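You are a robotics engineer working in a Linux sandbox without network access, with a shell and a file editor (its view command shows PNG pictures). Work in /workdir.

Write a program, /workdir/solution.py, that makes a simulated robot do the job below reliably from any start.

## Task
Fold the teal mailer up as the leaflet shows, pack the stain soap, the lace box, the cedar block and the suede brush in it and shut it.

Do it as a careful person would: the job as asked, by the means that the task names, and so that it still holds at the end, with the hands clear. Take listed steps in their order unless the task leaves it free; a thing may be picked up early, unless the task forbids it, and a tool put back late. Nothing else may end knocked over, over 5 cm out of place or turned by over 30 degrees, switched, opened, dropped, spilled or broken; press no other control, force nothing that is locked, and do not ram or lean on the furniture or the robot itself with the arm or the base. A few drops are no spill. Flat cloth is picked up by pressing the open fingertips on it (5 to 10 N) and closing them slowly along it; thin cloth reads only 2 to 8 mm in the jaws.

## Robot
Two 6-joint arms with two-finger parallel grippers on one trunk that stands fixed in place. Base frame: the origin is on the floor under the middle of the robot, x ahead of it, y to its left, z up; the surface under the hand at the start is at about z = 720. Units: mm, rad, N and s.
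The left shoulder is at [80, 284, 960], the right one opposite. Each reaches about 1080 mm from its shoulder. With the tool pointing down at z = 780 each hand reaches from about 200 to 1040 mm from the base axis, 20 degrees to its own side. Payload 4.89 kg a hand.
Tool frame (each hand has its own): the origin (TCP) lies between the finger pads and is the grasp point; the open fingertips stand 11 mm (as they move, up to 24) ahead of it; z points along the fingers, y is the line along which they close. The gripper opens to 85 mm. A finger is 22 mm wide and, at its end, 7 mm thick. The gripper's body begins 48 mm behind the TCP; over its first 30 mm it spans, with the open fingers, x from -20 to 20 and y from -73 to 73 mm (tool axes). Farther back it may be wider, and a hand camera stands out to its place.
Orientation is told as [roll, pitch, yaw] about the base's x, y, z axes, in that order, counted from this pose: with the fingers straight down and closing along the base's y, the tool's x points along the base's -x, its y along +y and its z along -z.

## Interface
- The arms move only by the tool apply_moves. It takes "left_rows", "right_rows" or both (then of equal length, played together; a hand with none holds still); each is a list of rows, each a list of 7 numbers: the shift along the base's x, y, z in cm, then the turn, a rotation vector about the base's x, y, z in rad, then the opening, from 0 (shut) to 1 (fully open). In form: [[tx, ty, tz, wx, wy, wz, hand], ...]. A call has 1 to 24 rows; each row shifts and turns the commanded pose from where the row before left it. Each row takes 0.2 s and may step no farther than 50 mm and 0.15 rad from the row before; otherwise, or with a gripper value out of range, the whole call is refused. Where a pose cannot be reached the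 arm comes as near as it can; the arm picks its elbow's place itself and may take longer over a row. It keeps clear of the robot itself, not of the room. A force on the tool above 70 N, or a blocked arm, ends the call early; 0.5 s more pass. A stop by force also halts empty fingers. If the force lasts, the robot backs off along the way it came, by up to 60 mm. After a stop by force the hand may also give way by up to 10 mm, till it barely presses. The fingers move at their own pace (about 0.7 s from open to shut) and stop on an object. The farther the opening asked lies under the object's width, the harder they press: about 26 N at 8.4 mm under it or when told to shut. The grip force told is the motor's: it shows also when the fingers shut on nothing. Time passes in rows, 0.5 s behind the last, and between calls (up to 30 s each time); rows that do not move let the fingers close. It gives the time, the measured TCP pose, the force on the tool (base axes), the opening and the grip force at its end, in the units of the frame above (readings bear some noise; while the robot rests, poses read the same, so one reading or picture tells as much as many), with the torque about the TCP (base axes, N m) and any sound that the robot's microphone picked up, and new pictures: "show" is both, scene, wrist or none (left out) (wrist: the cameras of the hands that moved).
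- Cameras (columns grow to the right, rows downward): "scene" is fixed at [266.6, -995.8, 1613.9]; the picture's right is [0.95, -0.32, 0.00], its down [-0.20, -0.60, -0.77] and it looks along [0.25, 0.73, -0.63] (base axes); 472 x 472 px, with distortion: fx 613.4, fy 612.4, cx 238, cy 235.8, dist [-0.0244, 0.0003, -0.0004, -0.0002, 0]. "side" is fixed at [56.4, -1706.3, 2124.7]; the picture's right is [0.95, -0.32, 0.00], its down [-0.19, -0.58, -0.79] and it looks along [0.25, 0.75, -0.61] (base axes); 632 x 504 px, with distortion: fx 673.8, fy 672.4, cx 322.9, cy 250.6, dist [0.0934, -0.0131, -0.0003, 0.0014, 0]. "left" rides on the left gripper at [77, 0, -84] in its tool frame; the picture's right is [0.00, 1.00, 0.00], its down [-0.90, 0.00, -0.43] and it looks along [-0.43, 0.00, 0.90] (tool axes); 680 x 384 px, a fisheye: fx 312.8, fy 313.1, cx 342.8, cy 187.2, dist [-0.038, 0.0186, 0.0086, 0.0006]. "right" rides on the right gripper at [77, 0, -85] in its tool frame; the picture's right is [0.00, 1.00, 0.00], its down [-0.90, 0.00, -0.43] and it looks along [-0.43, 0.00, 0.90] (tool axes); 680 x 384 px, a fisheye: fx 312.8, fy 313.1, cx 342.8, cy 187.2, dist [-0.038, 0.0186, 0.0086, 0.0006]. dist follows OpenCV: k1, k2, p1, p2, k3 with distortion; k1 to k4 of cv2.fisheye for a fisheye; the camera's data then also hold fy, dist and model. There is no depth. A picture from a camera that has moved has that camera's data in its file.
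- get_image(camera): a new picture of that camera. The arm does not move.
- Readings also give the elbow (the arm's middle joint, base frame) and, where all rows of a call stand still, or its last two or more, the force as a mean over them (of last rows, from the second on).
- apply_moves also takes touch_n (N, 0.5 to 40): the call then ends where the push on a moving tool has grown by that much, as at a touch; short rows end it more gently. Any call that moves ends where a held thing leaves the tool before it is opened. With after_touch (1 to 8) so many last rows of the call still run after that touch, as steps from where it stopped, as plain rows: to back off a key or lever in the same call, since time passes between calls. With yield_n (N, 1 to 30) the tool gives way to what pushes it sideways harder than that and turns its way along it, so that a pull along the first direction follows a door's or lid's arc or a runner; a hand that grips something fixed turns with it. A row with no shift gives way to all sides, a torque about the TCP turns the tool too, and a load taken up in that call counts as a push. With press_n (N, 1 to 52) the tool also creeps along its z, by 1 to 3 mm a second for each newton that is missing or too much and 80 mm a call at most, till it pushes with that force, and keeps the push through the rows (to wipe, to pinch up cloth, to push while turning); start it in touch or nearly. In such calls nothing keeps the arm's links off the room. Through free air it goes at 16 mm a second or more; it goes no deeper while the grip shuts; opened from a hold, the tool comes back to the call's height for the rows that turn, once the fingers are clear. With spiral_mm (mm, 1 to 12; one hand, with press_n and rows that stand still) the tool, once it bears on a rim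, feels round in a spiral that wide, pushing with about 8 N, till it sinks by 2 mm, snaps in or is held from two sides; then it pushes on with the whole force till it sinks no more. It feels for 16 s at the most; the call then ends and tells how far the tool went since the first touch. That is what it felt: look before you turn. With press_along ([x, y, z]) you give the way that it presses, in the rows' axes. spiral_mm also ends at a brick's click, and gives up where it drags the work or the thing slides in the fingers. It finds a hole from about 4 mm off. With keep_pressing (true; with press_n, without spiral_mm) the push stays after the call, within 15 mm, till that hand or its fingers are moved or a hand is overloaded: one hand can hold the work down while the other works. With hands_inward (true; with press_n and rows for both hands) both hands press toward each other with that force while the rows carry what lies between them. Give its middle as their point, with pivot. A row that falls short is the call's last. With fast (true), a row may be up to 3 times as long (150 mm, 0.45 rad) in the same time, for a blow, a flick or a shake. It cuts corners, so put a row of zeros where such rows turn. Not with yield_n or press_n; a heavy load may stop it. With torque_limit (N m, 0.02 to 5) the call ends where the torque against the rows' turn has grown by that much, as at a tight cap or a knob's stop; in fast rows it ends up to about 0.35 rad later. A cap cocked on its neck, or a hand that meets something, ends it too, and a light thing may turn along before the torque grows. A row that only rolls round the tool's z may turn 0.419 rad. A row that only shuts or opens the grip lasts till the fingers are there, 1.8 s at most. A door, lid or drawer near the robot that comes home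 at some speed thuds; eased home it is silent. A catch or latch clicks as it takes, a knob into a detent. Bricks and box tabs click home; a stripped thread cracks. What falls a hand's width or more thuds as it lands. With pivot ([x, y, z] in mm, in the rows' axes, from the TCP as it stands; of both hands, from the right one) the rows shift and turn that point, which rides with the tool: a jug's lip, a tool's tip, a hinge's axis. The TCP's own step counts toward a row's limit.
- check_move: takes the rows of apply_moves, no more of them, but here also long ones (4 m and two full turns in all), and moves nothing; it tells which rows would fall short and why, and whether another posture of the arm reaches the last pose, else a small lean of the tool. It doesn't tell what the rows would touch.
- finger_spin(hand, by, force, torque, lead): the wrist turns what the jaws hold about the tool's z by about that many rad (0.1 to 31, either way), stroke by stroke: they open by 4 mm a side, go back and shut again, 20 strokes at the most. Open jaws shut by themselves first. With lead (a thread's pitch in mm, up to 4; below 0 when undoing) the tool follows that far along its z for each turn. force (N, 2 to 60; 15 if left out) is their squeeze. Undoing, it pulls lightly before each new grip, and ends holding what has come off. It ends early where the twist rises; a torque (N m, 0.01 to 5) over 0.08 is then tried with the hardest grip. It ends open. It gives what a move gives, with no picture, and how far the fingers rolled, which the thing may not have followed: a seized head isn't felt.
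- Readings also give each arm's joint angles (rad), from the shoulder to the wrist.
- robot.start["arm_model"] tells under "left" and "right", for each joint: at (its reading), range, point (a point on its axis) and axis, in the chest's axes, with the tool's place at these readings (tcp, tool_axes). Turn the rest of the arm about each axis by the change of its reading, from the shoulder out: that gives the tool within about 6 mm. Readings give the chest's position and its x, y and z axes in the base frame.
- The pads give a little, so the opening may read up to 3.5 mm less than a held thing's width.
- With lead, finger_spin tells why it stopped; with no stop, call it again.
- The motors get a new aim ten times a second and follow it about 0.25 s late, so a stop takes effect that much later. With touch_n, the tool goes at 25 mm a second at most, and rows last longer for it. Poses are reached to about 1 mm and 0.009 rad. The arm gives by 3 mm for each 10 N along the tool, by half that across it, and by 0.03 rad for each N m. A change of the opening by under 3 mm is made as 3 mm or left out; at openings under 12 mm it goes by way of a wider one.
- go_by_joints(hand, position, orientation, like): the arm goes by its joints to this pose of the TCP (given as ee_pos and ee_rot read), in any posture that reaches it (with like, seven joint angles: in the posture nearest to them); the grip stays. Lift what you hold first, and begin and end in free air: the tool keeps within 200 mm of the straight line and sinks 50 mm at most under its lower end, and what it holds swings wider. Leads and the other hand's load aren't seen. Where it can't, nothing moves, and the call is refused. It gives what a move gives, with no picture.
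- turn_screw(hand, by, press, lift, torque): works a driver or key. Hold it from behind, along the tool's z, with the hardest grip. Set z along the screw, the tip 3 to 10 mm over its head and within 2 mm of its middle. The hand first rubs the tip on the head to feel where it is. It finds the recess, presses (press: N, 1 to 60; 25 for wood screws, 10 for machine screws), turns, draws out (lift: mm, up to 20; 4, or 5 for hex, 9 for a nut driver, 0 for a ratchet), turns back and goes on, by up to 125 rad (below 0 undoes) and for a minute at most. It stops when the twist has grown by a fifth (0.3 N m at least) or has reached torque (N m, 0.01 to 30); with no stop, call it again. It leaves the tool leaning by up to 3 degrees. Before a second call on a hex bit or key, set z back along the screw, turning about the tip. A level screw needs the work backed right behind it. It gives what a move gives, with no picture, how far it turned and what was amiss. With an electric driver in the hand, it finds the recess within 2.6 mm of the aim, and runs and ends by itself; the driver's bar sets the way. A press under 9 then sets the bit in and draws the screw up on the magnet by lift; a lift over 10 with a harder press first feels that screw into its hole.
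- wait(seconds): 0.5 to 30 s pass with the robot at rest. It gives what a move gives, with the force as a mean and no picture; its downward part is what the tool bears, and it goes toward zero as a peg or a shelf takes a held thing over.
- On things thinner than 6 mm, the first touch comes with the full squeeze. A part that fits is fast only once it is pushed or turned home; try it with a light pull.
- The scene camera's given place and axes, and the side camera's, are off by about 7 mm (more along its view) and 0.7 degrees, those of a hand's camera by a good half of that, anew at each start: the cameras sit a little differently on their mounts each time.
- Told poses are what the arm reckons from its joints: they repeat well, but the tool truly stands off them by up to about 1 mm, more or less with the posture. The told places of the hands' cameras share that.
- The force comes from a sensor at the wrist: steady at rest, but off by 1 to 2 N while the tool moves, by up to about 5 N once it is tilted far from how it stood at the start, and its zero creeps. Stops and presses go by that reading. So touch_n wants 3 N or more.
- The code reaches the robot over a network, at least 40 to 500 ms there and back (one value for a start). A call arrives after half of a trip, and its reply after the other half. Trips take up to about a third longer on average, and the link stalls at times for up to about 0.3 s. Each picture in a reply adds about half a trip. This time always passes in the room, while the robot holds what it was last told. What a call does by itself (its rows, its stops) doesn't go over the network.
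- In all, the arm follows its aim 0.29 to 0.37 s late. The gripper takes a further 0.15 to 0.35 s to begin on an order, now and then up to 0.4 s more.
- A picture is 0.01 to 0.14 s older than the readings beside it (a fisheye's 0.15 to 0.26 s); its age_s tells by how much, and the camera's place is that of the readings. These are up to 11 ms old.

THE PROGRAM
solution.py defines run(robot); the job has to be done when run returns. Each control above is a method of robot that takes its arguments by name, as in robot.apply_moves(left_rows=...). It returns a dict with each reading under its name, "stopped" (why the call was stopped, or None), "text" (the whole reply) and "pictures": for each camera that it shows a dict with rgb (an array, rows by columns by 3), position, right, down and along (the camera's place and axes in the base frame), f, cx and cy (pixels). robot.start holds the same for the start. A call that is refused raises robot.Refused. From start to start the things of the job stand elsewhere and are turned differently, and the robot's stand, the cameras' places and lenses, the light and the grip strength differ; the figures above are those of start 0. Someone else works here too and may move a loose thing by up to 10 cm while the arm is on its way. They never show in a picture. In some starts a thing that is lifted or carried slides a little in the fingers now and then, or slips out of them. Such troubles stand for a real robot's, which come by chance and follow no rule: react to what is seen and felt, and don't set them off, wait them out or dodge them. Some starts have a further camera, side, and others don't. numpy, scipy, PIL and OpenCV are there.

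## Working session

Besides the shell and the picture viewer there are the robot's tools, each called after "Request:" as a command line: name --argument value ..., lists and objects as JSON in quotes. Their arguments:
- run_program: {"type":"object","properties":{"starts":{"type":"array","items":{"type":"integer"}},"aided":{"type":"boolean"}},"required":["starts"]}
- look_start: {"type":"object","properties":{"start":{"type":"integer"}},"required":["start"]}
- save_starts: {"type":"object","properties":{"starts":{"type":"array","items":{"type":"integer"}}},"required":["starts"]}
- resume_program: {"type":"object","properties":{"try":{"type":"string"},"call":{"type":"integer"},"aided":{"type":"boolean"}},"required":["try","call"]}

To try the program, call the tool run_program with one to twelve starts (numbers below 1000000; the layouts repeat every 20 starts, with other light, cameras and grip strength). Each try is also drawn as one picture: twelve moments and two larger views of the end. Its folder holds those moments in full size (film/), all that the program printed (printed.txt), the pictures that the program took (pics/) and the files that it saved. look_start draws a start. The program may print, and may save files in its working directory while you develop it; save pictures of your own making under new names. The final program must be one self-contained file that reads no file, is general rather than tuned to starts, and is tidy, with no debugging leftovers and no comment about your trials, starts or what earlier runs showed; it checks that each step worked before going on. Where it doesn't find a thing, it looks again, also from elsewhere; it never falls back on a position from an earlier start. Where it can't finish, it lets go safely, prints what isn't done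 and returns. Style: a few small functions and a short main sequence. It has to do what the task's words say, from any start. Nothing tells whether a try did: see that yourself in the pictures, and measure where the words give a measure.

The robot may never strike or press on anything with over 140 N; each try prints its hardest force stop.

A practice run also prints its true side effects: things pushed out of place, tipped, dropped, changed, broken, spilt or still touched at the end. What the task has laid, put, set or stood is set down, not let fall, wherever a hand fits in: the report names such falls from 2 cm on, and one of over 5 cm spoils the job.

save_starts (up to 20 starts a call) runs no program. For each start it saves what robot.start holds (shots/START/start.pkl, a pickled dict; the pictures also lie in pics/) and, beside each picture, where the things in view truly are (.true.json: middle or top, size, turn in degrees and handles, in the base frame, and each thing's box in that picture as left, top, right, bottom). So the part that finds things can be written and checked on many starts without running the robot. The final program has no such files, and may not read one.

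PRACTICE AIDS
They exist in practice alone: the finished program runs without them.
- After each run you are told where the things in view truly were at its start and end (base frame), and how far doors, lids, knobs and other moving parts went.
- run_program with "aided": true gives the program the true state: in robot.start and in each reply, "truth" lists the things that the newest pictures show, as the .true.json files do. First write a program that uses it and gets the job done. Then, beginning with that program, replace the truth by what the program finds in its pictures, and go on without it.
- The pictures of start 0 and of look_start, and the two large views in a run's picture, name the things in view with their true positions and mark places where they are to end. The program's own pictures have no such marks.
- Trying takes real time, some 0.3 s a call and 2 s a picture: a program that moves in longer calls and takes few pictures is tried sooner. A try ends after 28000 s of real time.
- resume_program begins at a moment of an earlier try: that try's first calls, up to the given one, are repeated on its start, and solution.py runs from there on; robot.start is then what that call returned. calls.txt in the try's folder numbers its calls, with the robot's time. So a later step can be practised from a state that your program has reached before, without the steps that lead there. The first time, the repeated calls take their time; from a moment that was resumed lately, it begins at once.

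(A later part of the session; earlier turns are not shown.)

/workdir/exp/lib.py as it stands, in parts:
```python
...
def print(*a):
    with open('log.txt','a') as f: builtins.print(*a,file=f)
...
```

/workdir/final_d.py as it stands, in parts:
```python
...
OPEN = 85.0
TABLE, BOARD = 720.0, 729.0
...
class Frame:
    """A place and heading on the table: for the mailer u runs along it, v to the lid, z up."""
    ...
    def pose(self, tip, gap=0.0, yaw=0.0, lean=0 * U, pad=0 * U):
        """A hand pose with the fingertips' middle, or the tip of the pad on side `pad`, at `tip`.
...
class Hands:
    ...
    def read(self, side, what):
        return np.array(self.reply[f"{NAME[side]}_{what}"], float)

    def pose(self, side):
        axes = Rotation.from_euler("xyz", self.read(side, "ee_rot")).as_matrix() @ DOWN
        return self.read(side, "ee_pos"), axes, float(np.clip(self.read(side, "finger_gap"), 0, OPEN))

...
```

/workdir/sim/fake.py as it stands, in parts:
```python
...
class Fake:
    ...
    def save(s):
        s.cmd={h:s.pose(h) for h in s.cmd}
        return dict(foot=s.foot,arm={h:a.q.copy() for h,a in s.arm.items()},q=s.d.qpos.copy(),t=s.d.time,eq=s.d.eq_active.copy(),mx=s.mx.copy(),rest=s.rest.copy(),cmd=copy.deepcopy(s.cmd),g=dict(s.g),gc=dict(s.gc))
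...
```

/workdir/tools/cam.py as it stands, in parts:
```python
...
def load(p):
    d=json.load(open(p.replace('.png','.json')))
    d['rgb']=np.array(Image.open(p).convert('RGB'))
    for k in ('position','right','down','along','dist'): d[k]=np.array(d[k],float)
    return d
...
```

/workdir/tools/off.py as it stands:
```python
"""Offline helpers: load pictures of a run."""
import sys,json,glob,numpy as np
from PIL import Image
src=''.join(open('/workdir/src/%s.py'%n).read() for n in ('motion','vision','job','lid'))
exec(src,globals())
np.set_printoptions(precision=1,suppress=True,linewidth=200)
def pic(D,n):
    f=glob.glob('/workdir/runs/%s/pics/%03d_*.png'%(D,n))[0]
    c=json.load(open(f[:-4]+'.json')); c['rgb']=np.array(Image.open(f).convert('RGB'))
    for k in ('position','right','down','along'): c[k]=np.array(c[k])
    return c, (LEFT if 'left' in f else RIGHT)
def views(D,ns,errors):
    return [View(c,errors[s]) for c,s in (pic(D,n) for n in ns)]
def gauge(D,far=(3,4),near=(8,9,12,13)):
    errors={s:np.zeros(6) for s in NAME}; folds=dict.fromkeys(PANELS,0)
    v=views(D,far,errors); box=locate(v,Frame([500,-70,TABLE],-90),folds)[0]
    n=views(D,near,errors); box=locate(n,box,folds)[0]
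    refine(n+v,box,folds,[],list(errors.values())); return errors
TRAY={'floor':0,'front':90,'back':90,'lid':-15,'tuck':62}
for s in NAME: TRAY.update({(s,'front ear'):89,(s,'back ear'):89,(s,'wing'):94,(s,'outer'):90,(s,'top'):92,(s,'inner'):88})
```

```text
truly, at the start (base frame, mm): teal mailer middle [484.0, 30.0, 721.0], turned -177.0 degrees; stain soap middle [469.0, 281.0, 738.0], turned -68.0 degrees; teal mailer inside top [484.0, 26.0, 723.0], turned -177.0 degrees; lace box middle [537.0, 313.0, 737.0], turned -74.0 degrees; cedar block middle [609.0, 329.0, 737.0], turned -68.0 degrees; suede brush middle [677.0, 361.0, 737.0], turned -74.0 degrees; goods board middle [573.0, 321.0, 724.0], turned -71.0 degrees; teal mailer left back ear middle [610.0, -53.0, 721.0], turned to 0.0 degrees (shut 90.0, open 0.0); teal mailer back wall middle [488.0, -60.0, 721.0], turned to -0.0 degrees (shut 90.0, open 0.0); teal mailer left outer wall middle [611.0, 36.0, 721.0], turned to 0.0 degrees (shut 90.0, open 0.0); teal mailer left lid wing middle [600.0, -146.0, 721.0], turned to 0.0 degrees (shut 90.0, open 0.0); teal mailer left wall top middle [644.0, 37.0, 721.0], turned to 0.0 degrees (shut 90.0, open 0.0); teal mailer lid middle [492.0, -149.0, 721.0], turned to 0.0 degrees (shut 90.0, open 0.0); teal mailer left inner wall middle [675.0, 39.0, 721.0], turned to 0.0 degrees (shut 90.0, open 0.0); teal mailer left front ear middle [602.0, 125.0, 721.0], turned to -0.0 degrees (shut 90.0, open 0.0); teal mailer front wall middle [480.0, 120.0, 721.0], turned to 0.0 degrees (shut 90.0, open 0.0)
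truly, at the end (base frame, mm): teal mailer middle [547.0, -80.0, 721.0], turned -91.0 degrees; stain soap middle [575.0, -117.0, 732.0], turned -90.0 degrees; teal mailer inside top [551.0, -81.0, 723.0], turned -91.0 degrees; lace box middle [523.0, -119.0, 731.0], turned -87.0 degrees; cedar block middle [522.0, -41.0, 731.0], turned -91.0 degrees; suede brush middle [586.0, -40.0, 731.0], turned -92.0 degrees; teal mailer lid middle [548.0, -81.0, 777.0], turned to 91.3 degrees (shut 90.0, open 0.0); teal mailer front wall middle [486.0, -80.0, 750.0], turned to 89.3 degrees (shut 90.0, open 0.0); teal mailer tuck flap middle [489.0, -80.0, 749.0], turned to 88.2 degrees (shut 90.0, open 0.0); teal mailer left wall top middle [549.0, 15.0, 780.0], turned to 88.5 degrees (shut 90.0, open 0.0); teal mailer right wall top middle [546.0, -176.0, 780.0], turned to 89.5 degrees (shut 90.0, open 0.0); teal mailer right lid wing middle [546.0, -165.0, 756.0], turned to 97.0 degrees (shut 90.0, open 0.0); teal mailer left lid wing middle [549.0, 5.0, 756.0], turned to 94.6 degrees (shut 90.0, open 0.0); teal mailer left front ear middle [514.0, 15.0, 750.0], turned to 89.5 degrees (shut 90.0, open 0.0); teal mailer right front ear middle [511.0, -175.0, 750.0], turned to 89.5 degrees (shut 90.0, open 0.0); teal mailer left inner wall middle [549.0, 11.0, 751.0], turned to 90.8 degrees (shut 90.0, open 0.0)
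truly, parts that move: teal mailer left back ear turns from 90 (shut) to 0 (open) degrees: 0 at the start, -4.6 to 159 on the way, 89.5 at the end; teal mailer back wall turns from 90 (shut) to 0 (open) degrees: -0 at the start, -0 to 137.6 on the way, 91.3 at the end; teal mailer left outer wall turns from 90 (shut) to 0 (open) degrees: 0 at the start, 0 to 90.4 on the way, 89.5 at the end; teal mailer left lid wing turns from 90 (shut) to 0 (open) degrees: 0 at the start, 0 to 167.5 on the way, 94.6 at the end; teal mailer left wall top turns from 90 (shut) to 0 (open) degrees: 0 at the start, -0.4 to 90 on the way, 88.5 at the end; teal mailer lid turns from 90 (shut) to 0 (open) degrees: 0 at the start, -35.1 to 91.3 on the way, 91.3 at the end; teal mailer left inner wall turns from 90 (shut) to 0 (open) degrees: 0 at the start, 0 to 127.8 on the way, 90.8 at the end; teal mailer left front ear turns from 90 (shut) to 0 (open) degrees: -0 at the start, -2.5 to 158.8 on the way, 89.5 at the end
pack: the cedar block stayed behind
pack: the suede brush slipped out of the fingers
The mailer is folded, packed and shut.

start 516: the program ran to its end; ended at 939 s after 469 calls; force stops 0; side effects: none; picture: runs/075_start516/film.png
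truly, at the start (base frame, mm): teal mailer middle [565.0, 46.0, 721.0], turned -81.0 degrees; stain soap middle [596.0, 380.0, 738.0], turned -105.0 degrees; teal mailer inside top [569.0, 46.0, 723.0], turned -81.0 degrees; lace box middle [669.0, 364.0, 737.0], turned -111.0 degrees; cedar block middle [737.0, 334.0, 737.0], turned -105.0 degrees; suede brush middle [810.0, 318.0, 737.0], turned -111.0 degrees; teal mailer front wall middle [476.0, 32.0, 721.0], turned to 0.0 degrees (shut 90.0, open 0.0); teal mailer right outer wall middle [585.0, -80.0, 721.0], turned to 0.0 degrees (shut 90.0, open 0.0); teal mailer back wall middle [655.0, 59.0, 721.0], turned to -0.0 degrees (shut 90.0, open 0.0); teal mailer right front ear middle [496.0, -89.0, 721.0], turned to -0.0 degrees (shut 90.0, open 0.0); teal mailer right wall top middle [590.0, -112.0, 721.0], turned to 0.0 degrees (shut 90.0, open 0.0); teal mailer right back ear middle [672.0, -62.0, 721.0], turned to 0.0 degrees (shut 90.0, open 0.0); teal mailer right inner wall middle [595.0, -144.0, 721.0], turned to 0.0 degrees (shut 90.0, open 0.0); teal mailer left outer wall middle [546.0, 172.0, 721.0], turned to 0.0 degrees (shut 90.0, open 0.0); teal mailer left front ear middle [458.0, 153.0, 721.0], turned to -0.0 degrees (shut 90.0, open 0.0); teal mailer left back ear middle [635.0, 180.0, 721.0], turned to 0.0 degrees (shut 90.0, open 0.0)
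truly, at the end (base frame, mm): teal mailer middle [548.0, -80.0, 721.0], turned -90.0 degrees; stain soap middle [577.0, -116.0, 732.0], turned -90.0 degrees; teal mailer inside top [552.0, -80.0, 723.0], turned -90.0 degrees; lace box middle [521.0, -119.0, 731.0], turned -90.0 degrees; cedar block middle [521.0, -42.0, 731.0], turned -90.0 degrees; suede brush middle [579.0, -40.0, 731.0], turned -91.0 degrees; teal mailer lid middle [549.0, -80.0, 777.0], turned to 91.3 degrees (shut 90.0, open 0.0); teal mailer front wall middle [486.0, -80.0, 750.0], turned to 89.3 degrees (shut 90.0, open 0.0); teal mailer tuck flap middle [489.0, -80.0, 749.0], turned to 88.2 degrees (shut 90.0, open 0.0); teal mailer right wall top middle [548.0, -175.0, 780.0], turned to 90.0 degrees (shut 90.0, open 0.0); teal mailer left wall top middle [548.0, 15.0, 779.0], turned to 91.1 degrees (shut 90.0, open 0.0); teal mailer right lid wing middle [548.0, -165.0, 756.0], turned to 94.7 degrees (shut 90.0, open 0.0); teal mailer left lid wing middle [548.0, 5.0, 756.0], turned to 95.0 degrees (shut 90.0, open 0.0); teal mailer right front ear middle [514.0, -175.0, 750.0], turned to 89.5 degrees (shut 90.0, open 0.0); teal mailer left front ear middle [514.0, 15.0, 750.0], turned to 89.5 degrees (shut 90.0, open 0.0); teal mailer right inner wall middle [548.0, -172.0, 751.0], turned to 89.3 degrees (shut 90.0, open 0.0)
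truly, parts that move: teal mailer front wall turns from 90 (shut) to 0 (open) degrees: 0 at the start, 0 to 134.6 on the way, 89.3 at the end; teal mailer right outer wall turns from 90 (shut) to 0 (open) degrees: 0 at the start, 0 to 90.6 on the way, 89.5 at the end; teal mailer back wall turns from 90 (shut) to 0 (open) degrees: -0 at the start, -0.1 to 137.5 on the way, 91.3 at the end; teal mailer right front ear turns from 90 (shut) to 0 (open) degrees: -0 at the start, -0.9 to 158.3 on the way, 89.5 at the end; teal mailer right wall top turns from 90 (shut) to 0 (open) degrees: 0 at the start, 0 to 91.3 on the way, 90 at the end; teal mailer right back ear turns from 90 (shut) to 0 (open) degrees: 0 at the start, -4.5 to 156 on the way, 89.6 at the end; teal mailer right inner wall turns from 90 (shut) to 0 (open) degrees: 0 at the start, 0 to 136.5 on the way, 89.3 at the end; teal mailer left outer wall turns from 90 (shut) to 0 (open) degrees: 0 at the start, -0.1 to 90.4 on the way, 89.5 at the end
The mailer is folded, packed and shut.

start 519: the program ran to its end; ended at 871 s after 466 calls; force stops 0; side effects: none; picture: runs/075_start519/film.png
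truly, at the start (base frame, mm): teal mailer middle [438.0, -106.0, 721.0], turned -129.0 degrees; stain soap middle [539.0, 186.0, 738.0], turned -15.0 degrees; teal mailer inside top [441.0, -108.0, 723.0], turned -129.0 degrees; lace box middle [554.0, 259.0, 737.0], turned -21.0 degrees; cedar block middle [584.0, 327.0, 737.0], turned -15.0 degrees; suede brush middle [599.0, 400.0, 737.0], turned -21.0 degrees; leaflet middle [819.0, -4.0, 853.0], turned -84.0 degrees; teal mailer left back ear middle [584.0, -66.0, 721.0], turned to 0.0 degrees (shut 90.0, open 0.0); goods board middle [569.0, 293.0, 724.0], turned -18.0 degrees; teal mailer left lid wing middle [647.0, -134.0, 721.0], turned to 0.0 degrees (shut 90.0, open 0.0); teal mailer left wall top middle [538.0, 19.0, 721.0], turned to 0.0 degrees (shut 90.0, open 0.0); teal mailer left inner wall middle [558.0, 44.0, 721.0], turned to 0.0 degrees (shut 90.0, open 0.0); teal mailer left outer wall middle [518.0, -6.0, 721.0], turned to 0.0 degrees (shut 90.0, open 0.0); teal mailer lid middle [579.0, -217.0, 721.0], turned to 0.0 degrees (shut 90.0, open 0.0); teal mailer back wall middle [509.0, -162.0, 721.0], turned to -0.0 degrees (shut 90.0, open 0.0); teal mailer tuck flap middle [645.0, -271.0, 721.0], turned to -0.0 degrees (shut 90.0, open 0.0)
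truly, at the end (base frame, mm): teal mailer middle [509.0, -181.0, 721.0], turned -89.0 degrees; stain soap middle [540.0, -218.0, 732.0], turned -90.0 degrees; teal mailer inside top [513.0, -181.0, 723.0], turned -89.0 degrees; lace box middle [483.0, -220.0, 731.0], turned -89.0 degrees; cedar block middle [480.0, -145.0, 731.0], turned -89.0 degrees; suede brush middle [540.0, -142.0, 731.0], turned -89.0 degrees; teal mailer lid middle [510.0, -181.0, 777.0], turned to 91.3 degrees (shut 90.0, open 0.0); teal mailer front wall middle [448.0, -182.0, 750.0], turned to 89.3 degrees (shut 90.0, open 0.0); teal mailer tuck flap middle [451.0, -182.0, 749.0], turned to 88.2 degrees (shut 90.0, open 0.0); teal mailer right wall top middle [510.0, -276.0, 780.0], turned to 87.1 degrees (shut 90.0, open 0.0); teal mailer left wall top middle [509.0, -86.0, 779.0], turned to 92.4 degrees (shut 90.0, open 0.0); teal mailer left lid wing middle [509.0, -96.0, 756.0], turned to 94.6 degrees (shut 90.0, open 0.0); teal mailer right lid wing middle [510.0, -267.0, 756.0], turned to 94.2 degrees (shut 90.0, open 0.0); teal mailer left front ear middle [474.0, -86.0, 750.0], turned to 89.5 degrees (shut 90.0, open 0.0); teal mailer right front ear middle [476.0, -277.0, 750.0], turned to 89.5 degrees (shut 90.0, open 0.0); teal mailer right inner wall middle [510.0, -273.0, 751.0], turned to 92.2 degrees (shut 90.0, open 0.0)
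truly, parts that move: teal mailer left back ear turns from 90 (shut) to 0 (open) degrees: 0 at the start, -5.9 to 155.5 on the way, 89.5 at the end; teal mailer left lid wing turns from 90 (shut) to 0 (open) degrees: 0 at the start, 0 to 167.1 on the way, 94.6 at the end; teal mailer left wall top turns from 90 (shut) to 0 (open) degrees: 0 at the start, -0.4 to 93.9 on the way, 92.4 at the end; teal mailer left inner wall turns from 90 (shut) to 0 (open) degrees: 0 at the start, 0 to 128.4 on the way, 86.9 at the end; teal mailer left outer wall turns from 90 (shut) to 0 (open) degrees: 0 at the start, 0 to 90.4 on the way, 89.5 at the end; teal mailer lid turns from 90 (shut) to 0 (open) degrees: 0 at the start, -35.7 to 91.3 on the way, 91.3 at the end; teal mailer back wall turns from 90 (shut) to 0 (open) degrees: -0 at the start, -0 to 138.4 on the way, 91.3 at the end; teal mailer tuck flap turns from 90 (shut) to 0 (open) degrees: -0 at the start, -0 to 113.3 on the way, 88.2 at the end
The mailer is folded, packed and shut.

start 522: the program ran to its end; ended at 935 s after 514 calls; force stops 0; side effects: none; picture: runs/075_start522/film.png
truly, at the start (base frame, mm): teal mailer middle [335.0, -191.0, 721.0], turned -124.0 degrees; stain soap middle [435.0, 159.0, 738.0], turned 39.0 degrees; teal mailer inside top [338.0, -194.0, 723.0], turned -124.0 degrees; lace box middle [385.0, 214.0, 737.0], turned 33.0 degrees; cedar block middle [348.0, 279.0, 737.0], turned 39.0 degrees; suede brush middle [298.0, 334.0, 737.0], turned 33.0 degrees; leaflet middle [758.0, -92.0, 853.0], turned -103.0 degrees; teal mailer left back ear middle [477.0, -139.0, 721.0], turned to 0.0 degrees (shut 90.0, open 0.0); teal mailer left lid wing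 middle [546.0, -202.0, 721.0], turned to 0.0 degrees (shut 90.0, open 0.0); teal mailer left inner wall middle [442.0, -32.0, 721.0], turned to 0.0 degrees (shut 90.0, open 0.0); teal mailer left wall top middle [424.0, -58.0, 721.0], turned to 0.0 degrees (shut 90.0, open 0.0); teal mailer left outer wall middle [406.0, -85.0, 721.0], turned to 0.0 degrees (shut 90.0, open 0.0); teal mailer lid middle [484.0, -291.0, 721.0], turned to 0.0 degrees (shut 90.0, open 0.0); teal mailer back wall middle [410.0, -242.0, 721.0], turned to -0.0 degrees (shut 90.0, open 0.0); teal mailer tuck flap middle [555.0, -338.0, 721.0], turned to -0.0 degrees (shut 90.0, open 0.0); teal mailer left front ear middle [329.0, -40.0, 721.0], turned to -0.0 degrees (shut 90.0, open 0.0)
truly, at the end (base frame, mm): teal mailer middle [482.0, -217.0, 721.0], turned -92.0 degrees; teal mailer inside top [486.0, -217.0, 723.0], turned -92.0 degrees; cedar block middle [457.0, -177.0, 731.0], turned -92.0 degrees; suede brush middle [516.0, -177.0, 731.0], turned -92.0 degrees; teal mailer lid middle [483.0, -217.0, 777.0], turned to 91.3 degrees (shut 90.0, open 0.0); teal mailer front wall middle [421.0, -216.0, 750.0], turned to 89.3 degrees (shut 90.0, open 0.0); teal mailer tuck flap middle [424.0, -216.0, 749.0], turned to 88.2 degrees (shut 90.0, open 0.0); teal mailer right wall top middle [480.0, -312.0, 780.0], turned to 90.1 degrees (shut 90.0, open 0.0); teal mailer left wall top middle [485.0, -122.0, 779.0], turned to 92.5 degrees (shut 90.0, open 0.0); teal mailer right lid wing middle [480.0, -302.0, 756.0], turned to 95.3 degrees (shut 90.0, open 0.0); teal mailer left lid wing middle [485.0, -132.0, 756.0], turned to 94.5 degrees (shut 90.0, open 0.0); teal mailer left front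 ear middle [450.0, -121.0, 750.0], turned to 89.5 degrees (shut 90.0, open 0.0); teal mailer right inner wall middle [480.0, -309.0, 751.0], turned to 89.2 degrees (shut 90.0, open 0.0); teal mailer left inner wall middle [485.0, -126.0, 751.0], turned to 86.8 degrees (shut 90.0, open 0.0); teal mailer back wall middle [543.0, -219.0, 751.0], turned to 90.9 degrees (shut 90.0, open 0.0); teal mailer right outer wall middle [480.0, -316.0, 751.0], turned to 89.5 degrees (shut 90.0, open 0.0)
truly, parts that move: teal mailer left back ear turns from 90 (shut) to 0 (open) degrees: 0 at the start, -5.1 to 156.6 on the way, 89.5 at the end; teal mailer left lid wing turns from 90 (shut) to 0 (open) degrees: 0 at the start, 0 to 166.6 on the way, 94.5 at the end; teal mailer left inner wall turns from 90 (shut) to 0 (open) degrees: 0 at the start, 0 to 126.3 on the way, 86.8 at the end; teal mailer left wall top turns from 90 (shut) to 0 (open) degrees: 0 at the start, -0.4 to 93.9 on the way, 92.5 at the end; teal mailer left outer wall turns from 90 (shut) to 0 (open) degrees: 0 at the start, 0 to 90.4 on the way, 89.5 at the end; teal mailer lid turns from 90 (shut) to 0 (open) degrees: 0 at the start, -35.2 to 91.3 on the way, 91.3 at the end; teal mailer back wall turns from 90 (shut) to 0 (open) degrees: -0 at the start, -0 to 137.9 on the way, 90.9 at the end; teal mailer tuck flap turns from 90 (shut) to 0 (open) degrees: -0 at the start, -0 to 112.5 on the way, 88.2 at the end
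pack: the cedar block stayed behind
The mailer is folded, packed and shut.
```

```bash
cd /workdir && cmp solution.py final_d.py && cmp solution.py runs/075_start522/solution.py && echo same && cat > /tmp/c1.py <<'E'
exec(open('/workdir/tools/off.py').read())
import os
from PIL import ImageDraw
ref=Frame([0,0,TABLE],0).pose([-10,-40,140],OPEN,-90,-10*V)
CA=np.array([[0,1,0],[-0.9023,0,-0.431],[-0.431,0,0.9023]])
Ds=[D for D in sorted(os.listdir('runs')) if D[:3]=='075']
M=Image.new('RGB',(6*260,2*320))
for i,D in enumerate(Ds):
    last=None
    for f in sorted(glob.glob('runs/%s/pics/*_left.png'%D)):
        c=json.load(open(f[:-4]+'.json')); R=np.array([c['right'],c['down'],c['along']]).T@CA
        tcp=np.array(c['position'])-R@[77,0,-84]
        if (R@ref[1].T)[2,2]>0.9994 and abs(tcp[2]-ref[0][2])<5: last=f
    print(D,last)
    if last:
        im=Image.open(last).convert('RGB').crop((245,0,505,320)); ImageDraw.Draw(im).text((3,3),D[9:],fill=(255,0,0)); M.paste(im,(260*(i%6),320*(i//6)))
M.save('/tmp/c1.png')
E
python3 /tmp/c1.py
```

```text
same
075_start501 runs/075_start501/pics/456_left.png
075_start503 runs/075_start503/pics/456_left.png
075_start505 runs/075_start505/pics/492_left.png
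075_start506 runs/075_start506/pics/494_left.png
075_start508 runs/075_start508/pics/467_left.png
075_start510 runs/075_start510/pics/477_left.png
075_start511 runs/075_start511/pics/473_left.png
075_start513 runs/075_start513/pics/464_left.png
075_start514 runs/075_start514/pics/550_left.png
075_start516 runs/075_start516/pics/487_left.png
075_start519 runs/075_start519/pics/485_left.png
075_start522 runs/075_start522/pics/532_left.png
```

View /tmp/c1.png

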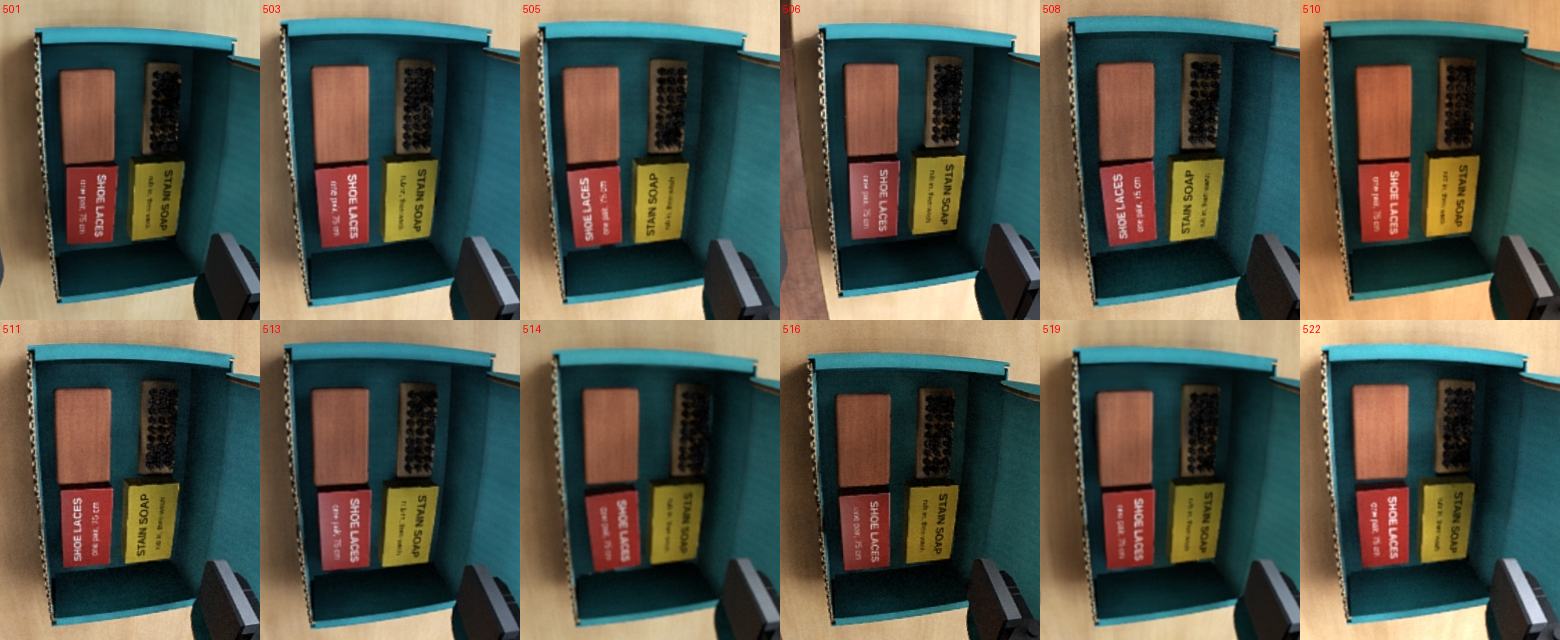

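```bash
cd /workdir && for d in runs/*; do n=$(basename $d); case ${n:0:3} in 057|066|071|074|075) continue;; esac; [ -f $d/solution.py ] && ! grep -q truth $d/solution.py && echo "$n lines=$(wc -l < $d/solution.py) calls=$(wc -l < $d/calls.txt 2>/dev/null) :: $(tail -n1 $d/printed.txt 2>/dev/null | cut -c1-80)"; done; ls runs | head -3; head -30 runs/$(ls runs | head -1)/solution.py | cut -c1-140; echo ---; grep -n -E "^(import|from) " solution.py; grep -c -E "truth|open\(|imwrite|pickle|dbg" solution.py
```

```text
072_start451 lines=2 calls=200 :: 
073_start451 lines=2 calls=435 :: 
002_start6
003_start7
004_start7
import numpy as np
from scipy.spatial.transform import Rotation as Rot
R0=np.diag([-1.,1,-1])
def pose(r,h):
    return np.array(r[h+'_ee_pos']), Rot.from_euler('xyz',r[h+'_ee_rot']).as_matrix()
def go(robot,r,h,p,rpy,g=1,show='wrist'):
    p0,R=pose(r,h); R1=Rot.from_euler('xyz',rpy).as_matrix()
    d=np.array(p)-p0; w=Rot.from_matrix(R1@R.T).as_rotvec()
    n=int(max(np.linalg.norm(d)/45,np.linalg.norm(w)/0.14))+1
    rows=[list(d/n/10)+list(w/n)+[g]]*n
    while rows:
        r=robot.apply_moves(**{h+'_rows':rows[:24]},show=show if len(rows)<=24 else 'none'); rows=rows[24:]
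    print(r['text'])
    return r
def run(robot):
    r=robot.start
    print(robot.start.get('truth'))
    # start 6: mailer at 641,-176 yaw -93
    for p in ([641,-176,900],[641,-176,800],[641,-300,800],[560,-300,800],[720,-300,800],[800,-280,800],[800,-176,800],[560,-176,800],[641,-
        r=go(robot,r,'right',p,[0,0.44,0])
    for p in ([800,-100,950],[830,-60,950],[830,-250,950],[830,-250,870],[830,-150,870],[830,-40,870]):
        r=go(robot,r,'right',p,[0,-0.55,0])
---
6:import re
7:from collections import namedtuple
8:from contextlib import suppress
9:from functools import partial
11:import cv2
12:import numpy as np
13:from scipy.optimize import least_squares
14:from scipy.spatial.transform import Rotation
0
```

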